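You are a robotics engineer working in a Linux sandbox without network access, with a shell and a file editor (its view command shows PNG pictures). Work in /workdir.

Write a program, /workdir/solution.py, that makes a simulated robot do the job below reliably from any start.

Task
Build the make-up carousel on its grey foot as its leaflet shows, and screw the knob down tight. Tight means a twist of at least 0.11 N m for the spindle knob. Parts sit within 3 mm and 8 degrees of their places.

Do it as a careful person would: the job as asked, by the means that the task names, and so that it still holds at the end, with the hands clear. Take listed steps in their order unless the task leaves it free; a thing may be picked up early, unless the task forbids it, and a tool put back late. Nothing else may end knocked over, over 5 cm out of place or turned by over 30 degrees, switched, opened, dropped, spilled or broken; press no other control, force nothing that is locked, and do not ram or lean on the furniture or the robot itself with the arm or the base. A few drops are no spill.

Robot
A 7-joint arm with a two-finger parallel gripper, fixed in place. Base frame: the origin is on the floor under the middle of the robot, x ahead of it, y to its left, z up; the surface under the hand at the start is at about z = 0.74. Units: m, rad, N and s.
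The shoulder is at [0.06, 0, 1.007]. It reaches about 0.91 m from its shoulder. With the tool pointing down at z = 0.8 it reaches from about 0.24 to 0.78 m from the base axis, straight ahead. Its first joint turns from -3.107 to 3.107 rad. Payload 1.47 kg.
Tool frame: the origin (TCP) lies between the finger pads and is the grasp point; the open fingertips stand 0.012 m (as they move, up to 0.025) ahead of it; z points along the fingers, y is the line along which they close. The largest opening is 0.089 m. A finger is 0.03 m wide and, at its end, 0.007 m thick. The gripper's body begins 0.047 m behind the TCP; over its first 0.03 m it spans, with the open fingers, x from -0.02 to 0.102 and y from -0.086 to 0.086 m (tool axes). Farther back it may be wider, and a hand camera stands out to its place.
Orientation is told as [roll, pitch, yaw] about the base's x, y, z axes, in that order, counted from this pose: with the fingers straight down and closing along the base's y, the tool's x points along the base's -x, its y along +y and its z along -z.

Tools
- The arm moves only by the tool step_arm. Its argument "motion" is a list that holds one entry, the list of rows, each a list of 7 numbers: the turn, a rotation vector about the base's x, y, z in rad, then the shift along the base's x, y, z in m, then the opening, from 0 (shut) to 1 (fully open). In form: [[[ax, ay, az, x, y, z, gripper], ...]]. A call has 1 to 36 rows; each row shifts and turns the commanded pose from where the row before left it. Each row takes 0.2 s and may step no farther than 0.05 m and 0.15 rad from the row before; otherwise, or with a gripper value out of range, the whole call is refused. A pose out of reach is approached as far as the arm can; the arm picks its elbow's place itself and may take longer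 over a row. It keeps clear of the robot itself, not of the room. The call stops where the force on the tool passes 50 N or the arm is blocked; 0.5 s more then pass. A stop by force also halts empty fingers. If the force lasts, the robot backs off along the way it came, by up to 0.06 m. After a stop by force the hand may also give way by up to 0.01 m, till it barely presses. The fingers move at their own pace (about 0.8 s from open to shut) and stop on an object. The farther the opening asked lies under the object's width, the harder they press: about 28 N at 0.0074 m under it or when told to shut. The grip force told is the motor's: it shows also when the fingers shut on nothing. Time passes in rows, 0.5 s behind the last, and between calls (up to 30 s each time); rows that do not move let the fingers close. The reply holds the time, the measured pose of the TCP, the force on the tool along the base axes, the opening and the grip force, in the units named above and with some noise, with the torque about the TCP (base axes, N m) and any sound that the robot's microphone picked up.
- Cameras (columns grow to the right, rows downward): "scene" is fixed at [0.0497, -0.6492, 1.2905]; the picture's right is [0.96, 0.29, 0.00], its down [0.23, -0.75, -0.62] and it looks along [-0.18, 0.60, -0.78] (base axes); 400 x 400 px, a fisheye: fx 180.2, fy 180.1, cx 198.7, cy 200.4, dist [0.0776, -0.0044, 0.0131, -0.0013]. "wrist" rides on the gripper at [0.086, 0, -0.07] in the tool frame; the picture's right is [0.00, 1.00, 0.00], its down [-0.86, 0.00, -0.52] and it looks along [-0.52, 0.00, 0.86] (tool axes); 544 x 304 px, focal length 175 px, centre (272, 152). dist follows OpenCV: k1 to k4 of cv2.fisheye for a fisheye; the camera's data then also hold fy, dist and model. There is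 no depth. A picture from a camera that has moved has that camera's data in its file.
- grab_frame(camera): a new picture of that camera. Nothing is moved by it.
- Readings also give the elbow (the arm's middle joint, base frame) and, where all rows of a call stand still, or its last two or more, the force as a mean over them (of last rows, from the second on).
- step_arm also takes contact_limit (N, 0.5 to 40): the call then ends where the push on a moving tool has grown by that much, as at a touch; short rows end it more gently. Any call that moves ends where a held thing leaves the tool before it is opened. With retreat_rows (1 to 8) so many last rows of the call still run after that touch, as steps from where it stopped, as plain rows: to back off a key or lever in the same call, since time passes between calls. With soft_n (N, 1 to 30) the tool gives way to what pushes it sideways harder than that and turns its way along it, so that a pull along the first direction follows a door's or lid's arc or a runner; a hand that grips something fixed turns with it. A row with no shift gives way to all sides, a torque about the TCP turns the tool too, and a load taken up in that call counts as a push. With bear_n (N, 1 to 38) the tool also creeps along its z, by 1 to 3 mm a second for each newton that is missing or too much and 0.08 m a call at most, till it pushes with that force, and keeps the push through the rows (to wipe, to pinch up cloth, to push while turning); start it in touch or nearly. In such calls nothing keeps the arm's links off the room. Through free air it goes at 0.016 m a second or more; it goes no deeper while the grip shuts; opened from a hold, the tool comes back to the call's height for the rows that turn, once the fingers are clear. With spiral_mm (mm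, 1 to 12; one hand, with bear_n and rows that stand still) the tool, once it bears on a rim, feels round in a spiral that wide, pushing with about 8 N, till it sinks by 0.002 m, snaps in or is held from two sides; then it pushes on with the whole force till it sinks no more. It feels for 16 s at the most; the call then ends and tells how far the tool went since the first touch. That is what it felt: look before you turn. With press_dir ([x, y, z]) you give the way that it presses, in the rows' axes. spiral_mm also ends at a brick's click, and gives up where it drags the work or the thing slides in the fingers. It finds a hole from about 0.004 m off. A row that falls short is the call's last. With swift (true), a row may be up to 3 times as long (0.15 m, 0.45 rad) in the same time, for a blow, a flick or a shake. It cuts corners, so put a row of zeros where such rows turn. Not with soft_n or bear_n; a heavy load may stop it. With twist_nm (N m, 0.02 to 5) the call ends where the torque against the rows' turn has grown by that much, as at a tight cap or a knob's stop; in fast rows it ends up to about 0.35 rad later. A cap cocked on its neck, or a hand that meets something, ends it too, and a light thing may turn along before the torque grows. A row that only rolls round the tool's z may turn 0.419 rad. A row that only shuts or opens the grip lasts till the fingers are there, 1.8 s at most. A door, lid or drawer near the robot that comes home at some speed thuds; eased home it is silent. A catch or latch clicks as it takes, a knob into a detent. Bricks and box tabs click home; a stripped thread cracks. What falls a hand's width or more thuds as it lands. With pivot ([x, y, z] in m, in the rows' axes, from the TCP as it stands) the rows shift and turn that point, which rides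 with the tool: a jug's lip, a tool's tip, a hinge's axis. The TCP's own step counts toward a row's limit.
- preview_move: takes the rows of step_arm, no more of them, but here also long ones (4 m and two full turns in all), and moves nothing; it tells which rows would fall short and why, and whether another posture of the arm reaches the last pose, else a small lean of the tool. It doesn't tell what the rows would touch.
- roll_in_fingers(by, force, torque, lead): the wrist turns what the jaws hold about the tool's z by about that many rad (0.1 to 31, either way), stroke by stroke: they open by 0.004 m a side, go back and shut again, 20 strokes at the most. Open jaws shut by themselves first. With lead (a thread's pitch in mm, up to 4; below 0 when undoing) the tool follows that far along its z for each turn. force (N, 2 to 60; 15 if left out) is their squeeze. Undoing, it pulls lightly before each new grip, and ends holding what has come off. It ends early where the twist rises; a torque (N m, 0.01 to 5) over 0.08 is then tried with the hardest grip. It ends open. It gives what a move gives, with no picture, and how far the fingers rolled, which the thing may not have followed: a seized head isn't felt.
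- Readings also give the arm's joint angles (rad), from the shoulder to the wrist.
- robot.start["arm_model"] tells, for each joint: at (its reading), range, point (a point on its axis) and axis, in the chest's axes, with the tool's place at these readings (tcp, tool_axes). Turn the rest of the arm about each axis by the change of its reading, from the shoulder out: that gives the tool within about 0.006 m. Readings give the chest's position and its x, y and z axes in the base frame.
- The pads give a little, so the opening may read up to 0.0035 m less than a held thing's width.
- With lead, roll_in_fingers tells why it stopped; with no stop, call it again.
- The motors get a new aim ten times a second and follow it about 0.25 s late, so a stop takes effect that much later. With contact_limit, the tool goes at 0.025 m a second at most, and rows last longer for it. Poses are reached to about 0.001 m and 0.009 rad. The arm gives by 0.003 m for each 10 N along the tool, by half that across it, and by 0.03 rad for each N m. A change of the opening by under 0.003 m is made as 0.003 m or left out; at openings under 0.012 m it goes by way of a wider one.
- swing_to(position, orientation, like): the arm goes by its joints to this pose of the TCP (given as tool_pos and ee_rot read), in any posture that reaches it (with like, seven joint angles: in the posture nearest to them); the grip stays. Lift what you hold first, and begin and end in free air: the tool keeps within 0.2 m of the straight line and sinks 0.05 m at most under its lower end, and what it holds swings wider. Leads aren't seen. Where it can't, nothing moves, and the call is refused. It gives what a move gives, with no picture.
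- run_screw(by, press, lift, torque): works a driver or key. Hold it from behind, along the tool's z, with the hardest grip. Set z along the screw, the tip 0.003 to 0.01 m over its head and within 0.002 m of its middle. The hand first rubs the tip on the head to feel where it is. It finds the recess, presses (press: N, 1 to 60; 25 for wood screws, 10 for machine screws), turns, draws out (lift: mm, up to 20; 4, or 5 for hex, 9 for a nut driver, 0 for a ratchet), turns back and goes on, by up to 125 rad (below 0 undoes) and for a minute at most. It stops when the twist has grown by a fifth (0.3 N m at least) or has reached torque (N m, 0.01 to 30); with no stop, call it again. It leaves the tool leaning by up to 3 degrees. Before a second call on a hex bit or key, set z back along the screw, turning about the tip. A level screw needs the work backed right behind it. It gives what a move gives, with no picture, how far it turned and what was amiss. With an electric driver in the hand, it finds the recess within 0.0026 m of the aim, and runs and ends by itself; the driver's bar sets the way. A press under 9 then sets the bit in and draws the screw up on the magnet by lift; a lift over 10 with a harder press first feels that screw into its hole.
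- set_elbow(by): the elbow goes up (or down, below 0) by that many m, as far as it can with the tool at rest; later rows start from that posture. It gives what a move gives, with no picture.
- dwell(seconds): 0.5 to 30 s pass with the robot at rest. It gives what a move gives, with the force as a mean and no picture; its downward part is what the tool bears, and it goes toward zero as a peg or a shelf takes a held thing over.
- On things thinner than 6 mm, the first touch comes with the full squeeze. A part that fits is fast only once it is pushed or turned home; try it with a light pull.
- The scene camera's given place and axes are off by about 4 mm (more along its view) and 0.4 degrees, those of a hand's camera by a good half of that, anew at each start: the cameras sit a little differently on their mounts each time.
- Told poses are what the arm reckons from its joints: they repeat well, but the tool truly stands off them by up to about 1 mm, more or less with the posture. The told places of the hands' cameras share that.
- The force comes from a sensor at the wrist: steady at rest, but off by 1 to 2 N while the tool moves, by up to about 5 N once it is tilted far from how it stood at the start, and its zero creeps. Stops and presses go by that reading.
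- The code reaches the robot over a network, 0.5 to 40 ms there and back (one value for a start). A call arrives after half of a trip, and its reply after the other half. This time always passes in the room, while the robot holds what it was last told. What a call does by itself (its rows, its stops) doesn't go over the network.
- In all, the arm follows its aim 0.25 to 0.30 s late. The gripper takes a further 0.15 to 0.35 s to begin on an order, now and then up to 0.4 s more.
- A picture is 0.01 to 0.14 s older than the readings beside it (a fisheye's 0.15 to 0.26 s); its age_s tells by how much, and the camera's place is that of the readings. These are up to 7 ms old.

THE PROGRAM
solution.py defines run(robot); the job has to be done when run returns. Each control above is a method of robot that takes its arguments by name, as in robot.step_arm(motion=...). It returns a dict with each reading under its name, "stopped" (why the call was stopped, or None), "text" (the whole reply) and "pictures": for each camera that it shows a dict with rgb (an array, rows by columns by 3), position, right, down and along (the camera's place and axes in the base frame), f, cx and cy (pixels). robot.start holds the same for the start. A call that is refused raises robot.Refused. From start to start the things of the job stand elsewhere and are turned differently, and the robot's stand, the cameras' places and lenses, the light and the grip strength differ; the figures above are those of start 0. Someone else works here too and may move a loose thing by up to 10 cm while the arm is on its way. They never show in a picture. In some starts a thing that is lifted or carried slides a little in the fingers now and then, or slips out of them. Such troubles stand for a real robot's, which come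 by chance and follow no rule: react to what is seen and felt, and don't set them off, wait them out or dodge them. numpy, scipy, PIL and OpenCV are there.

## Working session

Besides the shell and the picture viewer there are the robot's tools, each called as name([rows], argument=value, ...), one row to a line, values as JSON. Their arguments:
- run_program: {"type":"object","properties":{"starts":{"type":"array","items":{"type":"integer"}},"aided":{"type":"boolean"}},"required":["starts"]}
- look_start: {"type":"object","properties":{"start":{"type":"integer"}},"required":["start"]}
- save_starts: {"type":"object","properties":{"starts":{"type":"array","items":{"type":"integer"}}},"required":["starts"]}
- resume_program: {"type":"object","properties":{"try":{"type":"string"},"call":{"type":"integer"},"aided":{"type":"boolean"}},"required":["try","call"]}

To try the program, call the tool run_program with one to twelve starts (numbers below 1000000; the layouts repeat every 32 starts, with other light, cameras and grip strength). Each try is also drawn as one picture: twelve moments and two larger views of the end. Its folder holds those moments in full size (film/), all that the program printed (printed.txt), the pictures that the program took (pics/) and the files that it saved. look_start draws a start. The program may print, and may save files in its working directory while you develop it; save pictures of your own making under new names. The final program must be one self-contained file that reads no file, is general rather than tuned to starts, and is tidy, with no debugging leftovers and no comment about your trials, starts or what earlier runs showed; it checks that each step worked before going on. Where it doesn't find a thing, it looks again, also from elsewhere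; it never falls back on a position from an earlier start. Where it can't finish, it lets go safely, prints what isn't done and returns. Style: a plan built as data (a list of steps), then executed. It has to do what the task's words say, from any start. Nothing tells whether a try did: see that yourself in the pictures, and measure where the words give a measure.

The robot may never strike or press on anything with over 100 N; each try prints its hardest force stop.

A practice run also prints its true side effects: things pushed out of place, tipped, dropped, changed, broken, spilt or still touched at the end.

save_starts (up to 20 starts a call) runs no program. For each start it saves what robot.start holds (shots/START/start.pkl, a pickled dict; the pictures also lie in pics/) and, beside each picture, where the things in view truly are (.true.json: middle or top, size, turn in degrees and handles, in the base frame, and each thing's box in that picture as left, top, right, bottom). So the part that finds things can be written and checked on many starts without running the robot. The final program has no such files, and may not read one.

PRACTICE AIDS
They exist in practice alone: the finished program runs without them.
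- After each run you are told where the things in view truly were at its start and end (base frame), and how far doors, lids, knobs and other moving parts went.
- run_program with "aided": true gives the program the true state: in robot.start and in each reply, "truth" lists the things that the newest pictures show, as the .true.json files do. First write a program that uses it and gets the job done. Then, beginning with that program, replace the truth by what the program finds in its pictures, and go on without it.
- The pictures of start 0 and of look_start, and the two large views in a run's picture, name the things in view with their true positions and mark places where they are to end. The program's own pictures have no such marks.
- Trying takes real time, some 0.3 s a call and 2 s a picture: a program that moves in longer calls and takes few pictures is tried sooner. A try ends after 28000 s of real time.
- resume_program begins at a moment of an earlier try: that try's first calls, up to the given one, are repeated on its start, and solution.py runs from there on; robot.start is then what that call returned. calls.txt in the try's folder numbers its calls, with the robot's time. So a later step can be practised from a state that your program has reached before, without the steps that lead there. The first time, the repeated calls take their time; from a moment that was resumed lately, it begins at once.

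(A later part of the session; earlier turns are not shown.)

View /workdir/v/a.png

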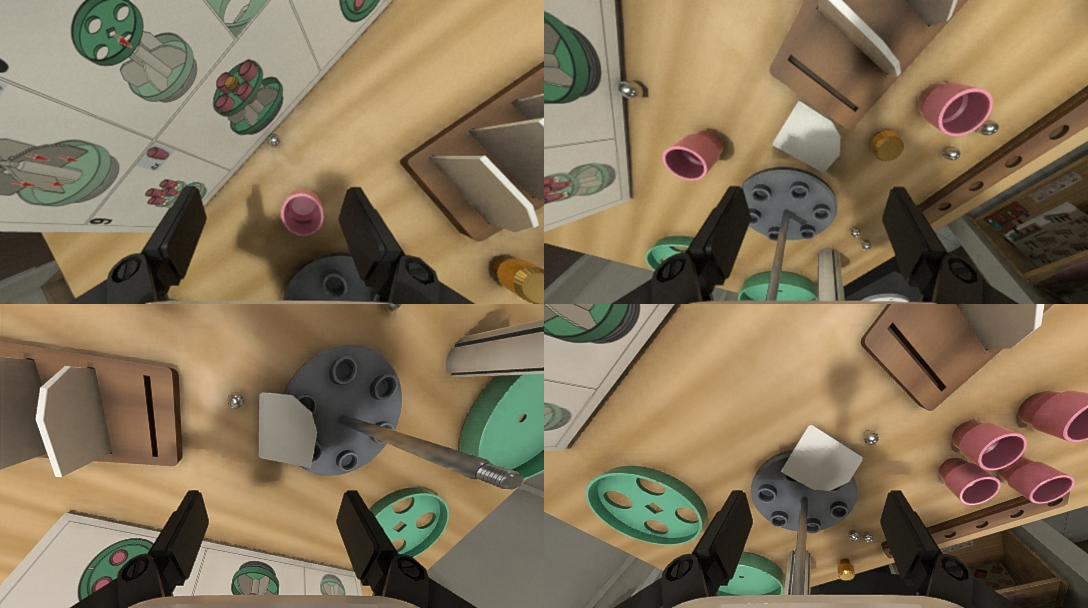

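```bash
cd /workdir && ls && cat build.sh && wc -l src/* && cat src/a_base.py src/b_arm.py
```

```text
build.sh
data
dev.py
e0.pkl
ed.py
exp
geo.py
geo2.py
lib0.py
mk.sh
pics
runs
shots
show.py
solution.py
src
src_v1
src_v2
src_v3
src_v4
start0
summ.py
t1.py
t10.py
t11.py
t12.py
t13.py
t14.py
t15.py
t16.py
t17.py
t18.py
t19.py
t2.py
t20.py
t21.py
t22.py
t23.py
t24.py
t25.py
t26.py
t27.py
t3.py
t4.py
t5.py
t6.py
t7.py
t8.py
t9.py
v
#!/bin/bash
# ./build.sh [final | exp FILE]
cd /workdir
cat src/[a-y]*.py > solution.py
[ "$1" = final ] || cat src/z_debug.py >> solution.py
[ "$1" = exp ] && cat exp/resume.py $2 >> solution.py
python -c "import solution"
  120 src/a_base.py
  122 src/b_arm.py
  181 src/c_shapes.py
  309 src/d_vision.py
  116 src/e1_scene.py
   81 src/e2_locate.py
  113 src/f1_grasp.py
  227 src/f2_scene.py
  567 src/g_build.py
   78 src/z_debug.py
 1914 total
from dataclasses import dataclass
from functools import lru_cache
from itertools import islice
from typing import Callable, NamedTuple

import cv2
import numpy as np
from scipy import ndimage
from scipy.spatial.transform import Rotation

# Lengths are in millimetres and angles in radians, except in the calls to the robot.
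TABLE = 740.0
SHOULDER = np.array([60.0, 0.0, 1007.0])
UP = np.array([0.0, 0.0, 1.0])
FINGERS_DOWN = np.diag([-1.0, 1.0, -1.0])
FULL_OPENING = 89.0


class Trouble(Exception):
    """A step did not go as planned."""


def wrap(angle, period=2 * np.pi):
    return (angle + period / 2) % period - period / 2


def unit(vector):
    return vector / np.linalg.norm(vector, axis=-1, keepdims=True)


def turn(vector):
    return Rotation.from_rotvec(vector).as_matrix()


def turn_vector(matrix):
    return Rotation.from_matrix(matrix).as_rotvec()


def spin(angle):
    c, s = np.cos(angle), np.sin(angle)
    return np.array([[c, -s, 0.0], [s, c, 0.0], [0.0, 0.0, 1.0]])


def toward(angle):
    return np.array([np.cos(angle), np.sin(angle), 0.0])


def bearing(vector):
    return float(np.arctan2(vector[1], vector[0]))


def apart(a, b):
    """Distance between two points, seen from above."""
    return float(np.hypot(a[0] - b[0], a[1] - b[1]))


def azimuth(point):
    return bearing(np.asarray(point)[:2] - SHOULDER[:2])


def swing_between(a, b):
    """The rotation vector that takes the direction a onto b by the shortest way."""
    axis = np.cross(a, b)
    size = np.linalg.norm(axis)
    return axis * (np.arctan2(size, a @ b) / size if size > 1e-9 else 0.0)


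class Pose:
    """A place p and axes R; poses are chained with @ and applied to points by calling them."""

    def __init__(self, p=(0, 0, 0), R=None):
        self.p = np.array(p, float)
        self.R = np.eye(3) if R is None else np.array(R, float)

    def __matmul__(self, other):
        return Pose(self.p + self.R @ other.p, self.R @ other.R)

    def __call__(self, points):
        return np.asarray(points, float) @ self.R.T + self.p

    def inverse(self):
        return Pose(-self.R.T @ self.p, self.R.T)

    def shifted(self, by):
        return Pose(self.p + by, self.R)

    def raised(self, by):
        return self.shifted(by * UP)

    def between(self, other, share):
        return Pose(self.p + share * (other.p - self.p), turn(share * turn_vector(other.R @ self.R.T)) @ self.R)

    def at_height(self, z):
        return Pose([self.p[0], self.p[1], z], self.R)

    @property
    def yaw(self):
        return bearing(self.R[:, 0])

    @property
    def tilt(self):
        return float(np.arccos(np.clip(self.R[2, 2], -1, 1)))


def standing(place, yaw=0.0, z=TABLE):
    return Pose([place[0], place[1], z], spin(yaw))


def hand_axes(heading, pitch=0.0, roll=0.0):
    """Tool axes with the camera looking along heading; pitch swings the fingertips that way."""
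    return spin(heading) @ turn([0, -pitch, 0]) @ turn([roll, 0, 0]) @ FINGERS_DOWN


def heading_and_lean(R):
    lean = swing_between(-UP, R[:, 2])
    return bearing(-(turn(-lean) @ R)[:, 0]), lean


def tool_pose(reply):
    return Pose(1000 * np.array(reply["tool_pos"]), Rotation.from_euler("xyz", reply["ee_rot"]).as_matrix() @ FINGERS_DOWN)


# ---------------------------------------------------------------- the arm

ROW_SHIFT, ROW_TURN, MOST_ROWS = 45.0, 0.14, 36
HAND_LENGTH, WRIST_OFFSET, ARM_REACH, ARM_FOLDED = 247.0, 76.0, 640.0, 100.0


def line(start, goal, stride=ROW_SHIFT):
    """Poses on the straight way from start to goal, one for each row."""
    angle = np.linalg.norm(turn_vector(goal.R @ start.R.T))
    count = int(max(1, np.ceil(np.linalg.norm(goal.p - start.p) / stride), np.ceil(angle / ROW_TURN)))
    return [start.between(goal, (k + 1) / count) for k in range(count)]


def twist(pose):
    """The camera's heading against the arm's, from 0 to 2 pi; the last joint's range ends at both."""
    return (heading_and_lean(pose.R)[0] - azimuth(pose.p)) % (2 * np.pi)


def polar(radius, side, z, R):
    return Pose(SHOULDER * [1, 1, 0] + radius * toward(side) + z * UP, R)


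def arc(start, goal, first_twist):
    """Poses on a way round the shoulder on which the last joint stays within its range."""
    first, last = [np.r_[apart(pose.p, SHOULDER), azimuth(pose.p), pose.p[2], angle, spin(-azimuth(pose.p)) @ heading_and_lean(pose.R)[1]]
                   for pose, angle in ((start, first_twist), (goal, twist(goal)))]
    poses = [start]
    count = int(1 + max(abs(last - first) / [40, 40 / max(first[0], last[0]), 40, 0.12, 0.12, 0.12, 0.12]))
    for k in range(count):
        radius, side, z, angle, *lean = first + (k + 1) / count * (last - first)
        poses += line(poses[-1], polar(radius, side, z, turn(spin(side) @ lean) @ hand_axes(side + angle)))
    return poses[1:]


def wrist_place(pose):
    along = pose.R[:, 2]
    back = pose.p - HAND_LENGTH * along
    outward = toward(azimuth(back))
    return back - WRIST_OFFSET * unit(outward - (outward @ along) * along)


def spare_reach(pose):
    wrist = wrist_place(pose)
    outward = (wrist - SHOULDER) @ toward(azimuth(pose.p))
    return min(ARM_REACH - np.linalg.norm(wrist - SHOULDER), outward - ARM_FOLDED)


class Arm:
    """Moves the tool and keeps track of its commanded pose (aim) and its measured pose."""

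    def __init__(self, robot):
        self.robot = robot
        self.note(robot.start)
        self.aim, self.jaws = self.pose, FULL_OPENING

    def note(self, reply):
        self.reply = reply
        self.pose = tool_pose(reply)
        self.force = np.array(reply.get("mean force", reply["wrist_force"]))
        self.opening = 1000 * reply["opening"]

    @property
    def twist(self):
        by_joint = np.pi - self.reply["joint angles"][6]
        return by_joint + wrap(twist(self.aim) - by_joint)

    def rows(self, poses):
        return [[[*map(float, turn_vector(b.R @ a.R.T)), *map(float, (b.p - a.p) / 1000), self.jaws / FULL_OPENING]
                 for a, b in zip([self.aim, *poses], poses)]]

    def follow(self, poses, **options):
        """Goes through the poses, one a row; tells whether the last one was reached."""
        for first in range(0, len(poses), MOST_ROWS):
            part = poses[first:first + MOST_ROWS]
            self.note(self.robot.step_arm(motion=self.rows(part), **options))
            if "on the row's line" in self.reply["text"]:
                way = part[-1].p - self.aim.p
                self.aim = self.aim.between(part[-1], np.clip((self.pose.p - self.aim.p) @ way / max(way @ way, 1e-9), 0, 1))
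                return False
            if self.reply["stopped"] or "out of reach" in self.reply["text"]:
                self.aim = self.pose
                return False
            self.aim = part[-1]
        return True

    def swing(self, goal):
        """Goes by the joints to the goal, with the elbow up; tells whether the robot agreed to."""
        like = [azimuth(wrist_place(goal)), 0.0, 0.0, 1.9, 0.0, 1.2, np.pi - twist(goal)]
        angles = Rotation.from_matrix(goal.R @ FINGERS_DOWN).as_euler("xyz")
        try:
            self.note(self.robot.swing_to(position=(goal.p / 1000).tolist(), orientation=angles.tolist(), like=list(map(float, like))))
        except self.robot.Refused:
            return False
        self.aim = self.pose
        return not self.reply["stopped"]

    def straighten(self):
        """Brings the elbow back up where it has drifted aside; for free air only."""
        if abs(self.reply["joint angles"][2]) > 0.45:
            self.swing(self.aim)

    def go(self, poses):
        """A move through free air; what the arm then reads corrects the aim a little."""
        if not self.follow(poses + poses[-1:] * 2):
            raise Trouble(self.reply["stopped"] or "a pose was out of reach")
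        self.aim = self.aim.between(self.pose, 0.4)

    def go_straight(self, goal, stride=ROW_SHIFT):
        self.go(line(self.aim, goal, stride))

    def feel(self, goal, limit, stride=2.0):
        """A slow, straight move that ends at a touch; tells whether the goal was reached."""
        return self.follow(line(self.aim, goal, stride), contact_limit=limit)

    def rest(self):
        self.follow([self.aim] * 3)

    def set_jaws(self, opening):
        self.jaws = float(opening)
        self.rest()
```

```bash
cd /workdir && cat src/c_shapes.py src/d_vision.py
```

```text
# ---------------------------------------------------------------- the shapes of the parts and of the hand

def ring(radius, z, middle=(0, 0)):
    count = int(np.clip(2.2 * radius, 16, 120))
    angles = np.arange(count) * 2 * np.pi / count
    c, s, zero = np.cos(angles), np.sin(angles), np.zeros(count)
    return np.c_[middle[0] + radius * c, middle[1] + radius * s, zero + z, -s, c, zero]


def stroke(a, b):
    a, b = np.array(a, float), np.array(b, float)
    length = np.linalg.norm(b - a)
    steps = np.linspace(1.5, length - 1.5, int(max(3, length / 2.5)))[:, None]
    return np.c_[a + steps * unit(b - a), np.tile(unit(b - a), (len(steps), 1))]


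def repeated(count, edges, first=0.0):
    spins = [spin(first + k * 2 * np.pi / count) for k in range(count)]
    return [np.c_[edge[:, :3] @ R.T, edge[:, 3:] @ R.T] for R in spins for edge in edges]


def tube(points, inner, outer, low, high):
    radius = np.hypot(points[..., 0], points[..., 1])
    return (radius >= inner) & (radius < outer) & (points[..., 2] > low) & (points[..., 2] < high)


def folded(points, count, first=0.0):
    """Points turned into the sector about +x of a shape with count equal sectors."""
    angle = wrap(np.arctan2(points[..., 1], points[..., 0]) - first, 2 * np.pi / count)
    radius = np.hypot(points[..., 0], points[..., 1])
    return np.stack([radius * np.cos(angle), radius * np.sin(angle), points[..., 2]], -1)


DIRECTIONS = np.array([np.cos(rise) * toward(side) + np.sin(rise) * UP for rise in (-1.5, -0.6, -0.05, 0.05, 0.6, 1.5) for side in 0.1 + np.arange(20) * np.pi / 10])


class Shape:
    """A part's solid, its sharp edges (point and tangent) and its round walls (radius, low, high)."""

    def __init__(self, name, material, radius, height, order, solid, edges, walls=()):
        self.name, self.material, self.radius, self.height = name, material, radius, height
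        self.order, self.solid, self.walls = order, solid, walls
        self.edges = np.vstack(edges) if edges else np.zeros((0, 6))
        span = np.arange(-radius + 0.5, radius, 2.0)
        lattice = np.stack(np.meshgrid(span, span, np.arange(0.5, height, 2.0)), -1)
        filled = solid(lattice)
        self.cloud = lattice[filled & ~ndimage.binary_erosion(filled)]
        points = np.vstack([self.cloud, self.edges[:, :3]])
        self.corners = points[np.unique((points @ DIRECTIONS.T).argmax(0))]

    def outline(self, eye):
        """All edges that may show from the point eye, in the shape's axes."""
        edges = [self.edges]
        for radius, low, high in self.walls:
            spread = np.arccos(min(1.0, radius / max(np.hypot(eye[0], eye[1]), 1e-6)))
            for side in (bearing(eye) - spread, bearing(eye) + spread):
                edges.append(stroke(radius * toward(side) + low * UP, radius * toward(side) + high * UP))
        return np.vstack(edges)


class Sphere(Shape):
    def outline(self, eye):
        middle = self.radius * UP
        R = turn(swing_between(UP, unit(eye - middle)))
        circle = ring(self.radius, 0.0)
        return np.c_[circle[:, :3] @ R.T + middle, circle[:, 3:] @ R.T]


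@dataclass(eq=False)
class Thing:
    shape: Shape
    pose: Pose

    def carried_by(self, pose):
        return Thing(self.shape, pose @ self.pose)

    @property
    def middle(self):
        return self.pose(self.shape.height / 2 * UP)

    @property
    def points(self):
        return self.pose(self.shape.cloud)

    @property
    def heights(self):
        """The heights of its lowest and its highest point."""
        heights = self.pose(self.shape.corners)[:, 2]
        return heights.min(), heights.max()


def inside(shape, points):
    near = (np.abs(points[..., :2]).max(-1) < shape.radius) & (points[..., 2] > 0) & (points[..., 2] < shape.height)
    near[near] = shape.solid(points[near])
    return near


PLATE, SEAT_TOP, SEAT_CIRCLE, SPINDLE_STEP, SPINDLE_TOP = 9.0, 20.0, 48.0, 134.0, 144.0
DISH_FLOOR, COLUMN_SHOULDER, GROOVE_ROOT, DECK_FLOOR, HOLE_CIRCLE, CUP_STEP = 3.8, 85.2, 9.0, 4.9, 44.0, 20.0
DIVIDER_OUTLINE = np.array([(-35.8, 0), (35.7, 0), (35.7, 32.8), (21.3, 52.1), (4, 59.6), (-35.8, 59.7)], float)

FOOT = Shape(
    "foot", "pale", 70.0, SPINDLE_TOP, 6,
    lambda P: (tube(P, 0, 70, 0, PLATE) | tube(P, 0, 5, 0, SPINDLE_STEP) | tube(P, 0, 4, 0, SPINDLE_TOP)
               | tube(folded(P, 6) - [SEAT_CIRCLE, 0, 0], 9.4, 11.2, 0, SEAT_TOP)),
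    [ring(70.1, PLATE), ring(69.8, 1.8)] + repeated(6, [ring(r, z, (SEAT_CIRCLE, 0)) for r, z in ((9.4, 20.6), (11.2, 19.6))]),
    [(5, PLATE, SPINDLE_STEP), (4, SPINDLE_STEP, SPINDLE_TOP)])
BALL = Sphere("ball", "steel", 8.0, 16.0, 0, lambda P: np.linalg.norm(P - 8 * UP, axis=-1) < 8, [])
DISH = Shape(
    "dish", "green", 85.0, 24.0, 0,
    lambda P: tube(P, 5.3, 85, 0, DISH_FLOOR) | tube(P, 82, 85, 0, 24),
    [ring(85, 23.6), ring(82, 23.6), ring(82.1, DISH_FLOOR), ring(84.6, 1.3), ring(5.2, DISH_FLOOR), ring(5.5, 0.3)])
COLUMN = Shape(
    "column", "pale", 20.0, 91.0, 4,
    lambda P: ((tube(P, 5.3, 20, 0, COLUMN_SHOULDER) & ((np.abs(P[..., :2]).min(-1) > 2.2) | tube(P, 0, GROOVE_ROOT, 0, 91)))
               | (tube(P, 5.3, 20, 0, 91) & (np.abs(P[..., :2]).max(-1) < 8.5))),
    [edge[np.abs(edge[:, :2]).min(1) > 3.5] for edge in (ring(20, COLUMN_SHOULDER), ring(20, 0))] + [ring(5.3, 91)]
    + repeated(4, [stroke((8.5, -8.5, 91), (8.5, 8.5, 91))]
               + [stroke((GROOVE_ROOT, y, COLUMN_SHOULDER), (20, y, COLUMN_SHOULDER)) for y in (-2.2, 2.2)]
               + [stroke((19.9, y, 0), (19.9, y, COLUMN_SHOULDER)) for y in (-2.2, 2.2)]),
    [(20, 0, COLUMN_SHOULDER)])
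DIVIDER = Shape(
    "divider", "pale", 36.0, 60.0, 1,
    lambda P: ((np.abs(P[..., 0]) < 36) & (np.abs(P[..., 1]) < 2) & (P[..., 2] > 0)
               & (P[..., 2] < np.interp(P[..., 0], *DIVIDER_OUTLINE[:1:-1].T))),
    [stroke((a[0], y, a[1]), (b[0], y, b[1])) for a, b in zip(DIVIDER_OUTLINE, np.roll(DIVIDER_OUTLINE, -1, 0)) for y in (-2, 2)]
    + [stroke((x, -2.5, z), (x, 2.5, z)) for x, z in DIVIDER_OUTLINE])
DECK = Shape(
    "deck", "green", 70.0, 16.0, 4,
    lambda P: (tube(P, 66.3, 69.5, 0, 16)
               | (tube(P, 0, 69.5, 0, DECK_FLOOR) & (np.abs(P[..., :2]).max(-1) > 8.8)
                  & ~tube(folded(P, 4, np.pi / 4) - [HOLE_CIRCLE, 0, 0], 0, 17, 0, 16))),
    [ring(69.5, 15.7), ring(66.3, 15.9), ring(66.4, DECK_FLOOR), ring(69.3, 0.3)]
    + repeated(4, [ring(16.85, z, (HOLE_CIRCLE, 0)) for z in (0.3, DECK_FLOOR)], np.pi / 4)
    + repeated(4, [stroke((8.8, -8.8, z), (8.8, 8.8, z)) for z in (0, DECK_FLOOR)]))
COLLAR = Shape(
    "collar", "black", 13.7, 10.0, 0, lambda P: tube(P, 5.9, 13.7, 0, 9.6),
    [ring(13.7, 9.6), ring(13.6, 0.2), ring(6, 9.8)], [(13.7, 0, 9.6)])
KNOB = Shape(
    "knob", "brass", 15.0, 27.0, 0,
    lambda P: tube(P, 0, 8, 0, 10) | tube(P, 0, np.minimum(14.8, 39 - P[..., 2]), 10, 27),
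    [ring(12, 26.9), ring(14.8, 23.7), ring(14.6, 10.7), ring(8.4, 0)], [(14.8, 10, 24), (8, 0, 10)])
CUP = Shape(
    "cup", "pink", 19.2, 45.0, 0,
    lambda P: tube(P, 13 * (P[..., 2] > 3), 14.5 + 0.09 * P[..., 2], 0, CUP_STEP + 2) | tube(P, 16.5, 19.1, CUP_STEP, 44.7),
    [ring(19.2, 44.5), ring(16.6, 44.8), ring(19.1, CUP_STEP), ring(14.5, 0.5)], [(19.1, CUP_STEP, 45)])
FINGERS = Shape(  # wide open, counted from 20 mm behind the TCP
    "fingers", "black", 60.0, 32.0, 0,
    lambda P: (np.abs(P[..., 0] - 0.6) < 14.4) & (np.abs(np.abs(P[..., 1]) - 48.2) < 3.8) & (P[..., 2] < 30.9),
    [stroke(np.multiply(a, (1, side, 1)), np.multiply(b, (1, side, 1))) for side in (-1, 1) for a, b in (
        ((15, 45.5, 31), (15, 52, 31)), ((11, 44.4, 30.7), (-12, 44.4, 30.7)), ((-13.8, 44.4, 30), (-13.8, 44.4, 10)), ((15, 52, 30), (15, 52, 14)))])


def fingertip(opening):
    """How far the fingertips stand ahead of the TCP; they swing on links 55 mm long."""
    return np.sqrt(55.0 ** 2 - (opening / 2 - 9) ** 2) - 30.0


def hand_blocks(opening):
    """The hand as blocks in the tool's axes, each between two rectangles (x0, x1, y0, y1, z)."""
    pad, tip = opening / 2, fingertip(opening)
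    knuckle = 58 + 0.32 * opening
    finger = [(-15, 15, pad, pad + 7, tip), (-15, 15, pad, pad + 9, tip - 28), (-16, 16, pad + 1, pad + 16, tip - 42),
              (-18, 18, pad + 2, pad + 33, tip - 56), (-18, 18, pad, knuckle, tip - 65), (-20, 20, 10, knuckle, -80)]
    mirrored = [(x0, x1, -y1, -y0, z) for x0, x1, y0, y1, z in finger]
    body = [(-20, 20, -30, 30, -46), (-28, 28, -56, 56, -76), (-28, 28, -56, 56, -102), (-42, 42, -52, 52, -112), (-48, 48, -48, 48, -290)]
    plug = [(-58, -20, -22, 22, -78), (-58, -20, -22, 22, -130)]
    camera = [(84, 102, -22, 22, -62), (68, 110, -22, 22, -76), (68, 110, -22, 22, -104), (30, 110, -22, 22, -112), (30, 110, -22, 22, -130)]
    return [pair for chain in (finger, mirrored, body, plug, camera) for pair in zip(chain, chain[1:])]


def block_points(block, spacing):
    """Points on the faces of a block; its corners alone where the spacing is wide."""
    a, b = np.array(block, float)
    sizes = np.array([max(a[1] - a[0], b[1] - b[0]), max(a[3] - a[2], b[3] - b[2]), abs(a[4] - b[4])])
    steps = np.stack(np.meshgrid(*[np.linspace(0, 1, int(np.ceil(size / spacing)) + 1) for size in sizes]), -1).reshape(-1, 3)
    u, v, w = steps[((steps == 0) | (steps == 1)).any(1)].T
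    x0, x1, y0, y1, z = (a + w[:, None] * (b - a)).T
    return np.c_[x0 + u * (x1 - x0), y0 + v * (y1 - y0), z]


# ---------------------------------------------------------------- pictures, and fitting shapes to their edges

def camera_pose(picture):
    axes = np.c_[picture["right"], picture["down"], picture["along"]]
    return Pose(1000 * np.array(picture["position"]), Rotation.from_matrix(axes).as_matrix())


def tones(rgb):
    """Red and blue against green, and brightness, as logarithms: shade changes the last alone."""
    red, green, blue = np.moveaxis(np.log(np.asarray(rgb, np.float32) + 8), -1, 0)
    return np.stack([red - green, blue - green, green], -1)


def step(value, low, high):
    return np.clip((value - low) / (high - low), 0, 1)


def disc(radius):
    return cv2.getStructuringElement(cv2.MORPH_ELLIPSE, (2 * radius + 1,) * 2)


class Colour:
    """The tones of a picture's pixels against those of the table, and tests for the materials on it."""

    def __init__(self, rgb, wood):
        smooth = cv2.GaussianBlur(rgb.astype(np.float32), (0, 0), 0.8)
        self.red, self.blue, self.light = np.moveaxis(tones(smooth) - wood, -1, 0)
        warm = self.red + 0.45 * np.maximum(self.blue, -0.05)
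        self.warm = np.where(smooth[..., 0] > 243, np.maximum(warm, 0), warm)
        self.glare = step(smooth[..., 1], 225, 245) * step(self.light, 0.2, 0.3)
        self.lit = step(self.light, -1.9, -1.5)
        self.neutral = step(-np.abs(self.warm + 0.07), -0.17, -0.12)

    def wood(self):
        return step(-np.abs(self.warm), -0.11, -0.07) * step(-self.blue, -0.17, -0.11) * step(self.blue, -0.33, -0.25) * step(self.light, -1.2, -0.9)

    def brown(self):
        return step(self.warm, 0.0, 0.05) * step(-self.blue, -0.28, -0.2) * step(self.blue, -0.1, -0.02) * step(-self.light, 0.2, 0.4) * self.lit

    def green(self):
        return step(-self.red, 0.33, 0.45) * step(-self.blue, -0.36, -0.28) * self.lit

    def pink(self):
        return step(self.warm, 0.1, 0.2) * step(self.blue, 0.18, 0.28)

    def grey(self):
        return step(self.blue, 0.14, 0.24) * step(-self.blue, -0.52, -0.44) * self.neutral * self.lit

    def white(self):
        return step(self.blue, 0.1, 0.2) * self.neutral * step(self.light, -0.15, 0.12)

    def black(self):
        return step(self.blue, 0.04, 0.14) * step(-self.warm, -0.15, -0.08) * step(-self.light, 0.25, 0.55)

    def brass(self):
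        return np.maximum(step(-self.blue, 0.14, 0.3) * self.lit, self.glare)

    def steel(self):
        return 5 * np.clip(0.6 * self.blue - self.red, -0.1, 0.22)

    def greenish(self):
        return step(-self.red - 0.75 * np.maximum(self.blue, 0), 0.08, 0.28)

    def pinkish(self):
        return step(self.warm, 0.12, 0.22) * step(self.blue, 0.0, 0.1)

    def pale(self):
        return step(self.blue, 0.03, 0.13) * step(-self.blue, -0.52, -0.44) * step(self.red + 0.75 * self.blue, -0.4, -0.2) * (1 - self.pinkish())

    def dark(self):
        return np.maximum(self.pale() * step(-self.light, 0.25, 0.55), step(-self.light, 1.1, 1.5))

    def yellowish(self):
        return np.maximum(step(-self.blue, 0.12, 0.26), self.glare)

    def glint(self):
        peaks = step(self.light - cv2.morphologyEx(self.light, cv2.MORPH_OPEN, disc(4)), 0.2, 0.4)
        return peaks * step(self.light, -0.5, -0.3) * (1 - self.greenish()) * (1 - self.pinkish())


# Lenient tests, which a material passes on all its faces, also in shade.
MAY_BE = {"green": Colour.greenish, "pink": Colour.pinkish, "pale": Colour.pale, "black": Colour.dark, "brass": Colour.yellowish, "steel": Colour.pale}


class Camera:
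    """What is learnt about the hand's camera: its true seat on the mount and the table's colour in it."""

    def __init__(self, reply):
        self.mount = tool_pose(reply).inverse() @ camera_pose(reply["pictures"]["wrist"])
        self.seat = Pose()
        self.wood_samples = []
        self.wood = np.array([0.2, -0.33, 5.1], np.float32)

    def learn_wood(self, rgb):
        seen = tones(rgb[:170:3, ::3]).reshape(-1, 3)
        red, blue, light = seen.T
        self.wood_samples.append(seen[(red > 0) & (red < 0.36) & (blue < -0.15) & (blue > -0.55) & (light > 4.7)])
        samples = np.vstack(self.wood_samples)
        if len(samples) > 300:
            self.wood = np.median(samples, 0)


class View:
    """One picture of the hand's camera."""

    def __init__(self, reply, camera):
        picture = reply["pictures"]["wrist"]
        self.camera, self.opening, self.rgb = camera, 1000 * reply["opening"], np.asarray(picture["rgb"])
        self.focal, self.centre = picture["f"], np.array([picture["cx"], picture["cy"]]) - 0.5
        self.tool = Pose(tool_pose(reply).p, camera_pose(picture).R @ camera.mount.R.T)
        smooth = cv2.GaussianBlur(self.rgb.astype(np.float32), (0, 0), 0.6)
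        self.signal = smooth @ np.float32([[0.3, 1.2, 0], [0.5, -1.2, -1.2], [0.2, 0, 1.2]]) / float(np.exp(camera.wood[2]))
        self.clear, self.images = self.past_the_hand(), {}

    @property
    def pose(self):
        return self.tool @ self.camera.mount @ self.camera.seat

    def past_the_hand(self):
        mask = np.zeros(self.rgb.shape[:2], np.uint8)
        for block in hand_blocks(self.opening)[:10]:
            corners = self.project(self.tool(block_points(block, 1e3)))[0]
            cv2.fillConvexPoly(mask, cv2.convexHull(np.round(corners).astype(np.int32)), 1)
        mask[int(0.9 * len(mask)):] = 1
        return 1 - cv2.dilate(mask, np.ones((3, 3), np.uint8), borderType=cv2.BORDER_CONSTANT, borderValue=1)

    def project(self, points):
        local = self.pose.inverse()(points)
        depth = np.maximum(local[..., 2], 1.0)
        return local[..., :2] / depth[..., None] * self.focal + self.centre, depth

    def rays(self, pixels):
        return unit(np.c_[(pixels - self.centre) / self.focal, np.ones(len(pixels))] @ self.pose.R.T)

    def pick(self, image, pixels, mode=cv2.INTER_LINEAR):
        """The image's values at rows of pixels; zero outside of it."""
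        pixels = np.clip(pixels, -9, 9999).astype(np.float32)
        values = cv2.remap(image, pixels.reshape(-1, pixels.shape[-2], 2), None, mode)
        return values.reshape(pixels.shape[:-1] + image.shape[2:])

    def shows(self, pixels):
        return self.pick(self.clear, pixels, cv2.INTER_NEAREST) > 0

    def image(self, test):
        """For each pixel, how well its colour passes the test."""
        if test not in self.images:
            self.images[test] = test(Colour(self.rgb, self.camera.wood)).astype(np.float32)
        return self.images[test]

    def covered_by(self, thing):
        """The pixels at which the thing shows."""
        (pixels, depth), mask = self.project(thing.points), np.zeros(self.clear.shape, np.uint8)
        column, row = np.round(pixels[(pixels >= 0).all(1) & (pixels < np.subtract(mask.shape[::-1], 1)).all(1)]).astype(int).T
        mask[row, column] = 1
        return cv2.dilate(mask, disc(1 + int(1.8 * self.focal / max(depth.mean(), 60)))) > 0

    def share(self, thing, test):
        """How well the colours where the thing should show pass the test; None where it is far off or out of view."""
        pixels = self.project(thing.points)[0]
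        shown = self.shows(pixels)
        if shown.mean() > (0.6 if thing.shape.radius < 50 else 0.3) and np.linalg.norm(thing.middle - self.pose.p) < 450 + thing.shape.radius:
            return float(self.pick(self.image(test), pixels)[shown].mean())


def depths(eye, rays, thing):
    """How far each ray from the eye goes till it meets the thing."""
    shape, back = thing.shape, thing.pose.inverse()
    origin, rays, size = back(eye), rays @ back.R.T, np.hypot(shape.radius, shape.height / 2)
    offset = shape.height / 2 * UP - origin
    middle = rays @ offset
    near = offset @ offset - middle ** 2 < size ** 2
    steps = middle[near, None] + np.arange(-size, size, 1.5)
    hits = inside(shape, origin + steps[..., None] * rays[near, None]) & (steps > 0)
    result = np.full(len(rays), np.inf)
    result[near] = np.where(hits, steps, np.inf).min(1)
    return result


class Trace:
    """The edges of a thing that a view shows, and on which of their sides its material should be seen."""
    SIDE = 1.5  # pixels

    def __init__(self, view, thing, others, most=400):
        self.view, eye = view, view.pose.p
        self.material = view.image(MAY_BE[thing.shape.material])
        edges = thing.shape.outline(thing.pose.inverse()(eye))
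        if thing.shape is not FINGERS:
            edges = edges[view.shows(view.project(thing.pose(edges[:, :3]))[0])][::1 + len(edges) // (2 * most)]
        self.points, self.tangents = thing.pose(edges[:, :3]), edges[:, 3:] @ thing.pose.R.T
        pixels, normals = self.in_picture(Pose())[1:]
        things = [thing] + [other for other in others if other is not thing]
        rays = view.rays(np.vstack([pixels + side * self.SIDE * normals for side in (0, -1, 1)]))
        met = np.array([depths(eye, rays, other) for other in things]).reshape(len(things), 3, -1)
        alike = np.array([other.shape.material == thing.shape.material for other in things])
        keep = met[:, 0].min(0) > np.linalg.norm(self.points - eye, axis=1) - 1.5
        self.sides = (alike[met[:, 1:].argmin(0)] & np.isfinite(met[:, 1:].min(0)))[:, keep]
        self.points, self.tangents = self.points[keep], self.tangents[keep]

    def __len__(self):
        return len(self.points)

    def in_picture(self, move):
        """The points after a move, their pixels and the edges' normals there."""
        points = move(self.points)
        pixels = self.view.project(points)[0]
        along = unit(self.view.project(points + 0.1 * self.tangents @ move.R.T)[0] - pixels + 1e-12)
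        return points, pixels, np.c_[-along[:, 1], along[:, 0]]

    def agreement(self, pixels, normals):
        """How well the material lies on the right sides of edges at these pixels (any number for each point, points last)."""
        seen = [self.view.pick(self.material, pixels + side * self.SIDE * normals) for side in (-1, 1)]
        first, second = [0.2 + 0.8 * np.where(expected, share, 1 - share) for expected, share in zip(self.sides, seen)]
        return first * second

    def merits(self, shifts):
        """For each shift of the thing and each point, how clear an edge is there."""
        view, (points, _, normals) = self.view, self.in_picture(Pose())
        pixels = view.project(points + shifts[:, None])[0]
        change = np.linalg.norm(view.pick(view.signal, pixels + 0.6 * normals) - view.pick(view.signal, pixels - 0.6 * normals), axis=-1)
        return (0.1 + np.sqrt(np.minimum(change, 0.3))) * self.agreement(pixels, normals) * view.shows(pixels)

    def match(self, move, reach):
        """For each point: how far off the picture's edge is (pixels), how clear it is, and how the pixel moves with the point."""
        view, (points, pixels, normals) = self.view, self.in_picture(move)
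        offsets = np.arange(-reach - 1, reach + 1.01, 0.25)
        across = pixels + offsets[:, None, None] * normals
        profile = view.pick(view.signal, across, cv2.INTER_CUBIC)
        contrast = np.linalg.norm(profile[4:] - profile[:-4], axis=-1)
        before, here, after, offsets = contrast[:-2], contrast[1:-1], contrast[2:], offsets[3:-3]
        agreement = self.agreement(across[3:-3], normals)
        merit = (here > before) * (here >= after) * np.sqrt(here) * agreement * np.exp(-(offsets[:, None] / reach) ** 2)
        best = (merit.argmax(0), np.arange(len(points)))
        error = offsets[best[0]] + 0.125 * (before - after)[best] / np.minimum((before - 2 * here + after)[best], -1e-9)
        weight = here[best] ** 2 / (here[best] ** 2 + 0.07 ** 2) * agreement[best] * (merit[best] > 0)
        slope = np.c_[normals * view.focal, -(normals * (pixels - view.centre)).sum(1)] / view.project(points)[1][:, None]
        return points, np.where(weight > 0, error, 0.0), weight, slope @ view.pose.R.T


def traces(views, things, others, most=400):
    every = [Trace(view, thing, [*things, *others], most) for view in views for thing in things]
    return [trace for trace in every if len(trace)]


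def search(views, things, span, turns=(np.zeros(3),), others=(), axes=np.eye(3)):
    """The move (a shift within span along the first two axes, and one of the turns) after which the things' edges show best."""
    pivot = things[0].pose.p
    spacing = max(0.6, 0.7 * min(view.project(pivot[None])[1][0] / view.focal for view in views))
    steps = np.arange(-np.ceil(span / spacing), np.ceil(span / spacing) + 1) * spacing
    shifts = np.array([(x, y, 0) for x in steps for y in steps if np.hypot(x, y) <= span + spacing / 2]) @ axes.T
    best = (-1.0, Pose())
    for vector in turns:
        move = Pose(pivot, turn(vector)) @ Pose(-pivot)
        found = traces(views, [thing.carried_by(move) for thing in things], others, 150)
        merits = sum((trace.merits(shifts).sum(1) for trace in found), np.zeros(len(shifts))) / (5 + sum(map(len, found)))
        if merits.max() > best[0]:
            best = (merits.max(), move.shifted(shifts[merits.argmax()]))
    return best[1]


def height_merits(view, thing, others, lifts):
    """How well the thing's edges show if it is raised by each of the lifts; edges that slide along themselves don't count."""
    trace = Trace(view, thing, others)
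    if not len(trace):
        return np.zeros(len(lifts))
    (_, pixels, normals), raised = trace.in_picture(Pose()), trace.in_picture(Pose(UP))[1]
    weights = step(np.abs(((raised - pixels) * normals).sum(1)), 0.08, 0.4)
    return trace.merits(lifts[:, None] * UP) @ weights / (weights.sum() + 1)


LEVEL = (5, 5, 1e-3, 1e-5, 1e-5, 0.2)
REACHES = (3, 2.5, 2, 1.5, 1.5, 1.2, 1.2)


def fit(views, bodies, slack=LEVEL, others=(), reaches=REACHES, frame=None, camera_slack=None):
    """Moves the bodies (each a list of things) onto their edges in the views.

    slack is the expected error of each pose: a shift and a turn in the axes of frame, about its origin.
    With camera_slack the camera moves on its mount too, and the wide open fingers count as well.
    Gives each body's move and the share of its edges that the pictures confirm.
    """
    camera, moves = views[0].camera, [Pose() for _ in bodies]
    stiffness = 1 / np.r_[np.tile(slack, len(bodies)), camera_slack or (1e-6,) * 6] ** 2
    frames = [frame or Pose(things[0].pose.p) for things in bodies]
    fingers = [Trace(view, Thing(FINGERS, view.tool @ Pose(-20 * UP)), ()) for view in views if camera_slack]
    moved = np.zeros(len(stiffness))
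    for number, reach in enumerate(reaches):
        if number in (0, len(reaches) // 2):
            found = [(k, move.inverse(), trace) for k, move in enumerate(moves)
                     for trace in traces(views, [thing.carried_by(move) for thing in bodies[k]], others)]
        matrix, vector, support = np.diag(stiffness), -stiffness * moved, np.zeros((len(bodies), 2))
        for k, back, trace in found + [(None, None, trace) for trace in fingers]:
            (points, error, weight, slope), eye = trace.match(Pose() if k is None else moves[k] @ back, reach), trace.view.pose
            rows = np.zeros((len(error), len(moved)))
            rows[:, -6:] = -np.c_[slope @ eye.R, np.cross(points - eye.p, slope) @ eye.R]
            if k is not None:
                rows[:, 6 * k:6 * k + 6] = np.c_[slope @ frames[k].R, np.cross(points - frames[k].p, slope) @ frames[k].R]
                support[k] += (weight * (np.abs(error) < 0.8)).sum(), len(error)
            weight = weight / (1 + (3 * error / reach) ** 2) ** 2 / (0.2 if k is None else 0.6) ** 2
            matrix += rows.T @ (rows * weight[:, None])
            vector += rows.T @ (weight * error)
        change = np.linalg.solve(matrix, vector)
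        moved += change
        nudges = [Pose(part[:3], turn(part[3:])) for part in change.reshape(-1, 6)]
        moves = [about @ nudge @ about.inverse() @ move for about, nudge, move in zip(frames, nudges, moves)]
        if camera_slack:
            camera.seat = camera.seat @ nudges[-1]
    return moves, support[:, 0] / np.maximum(support[:, 1], 12)
```

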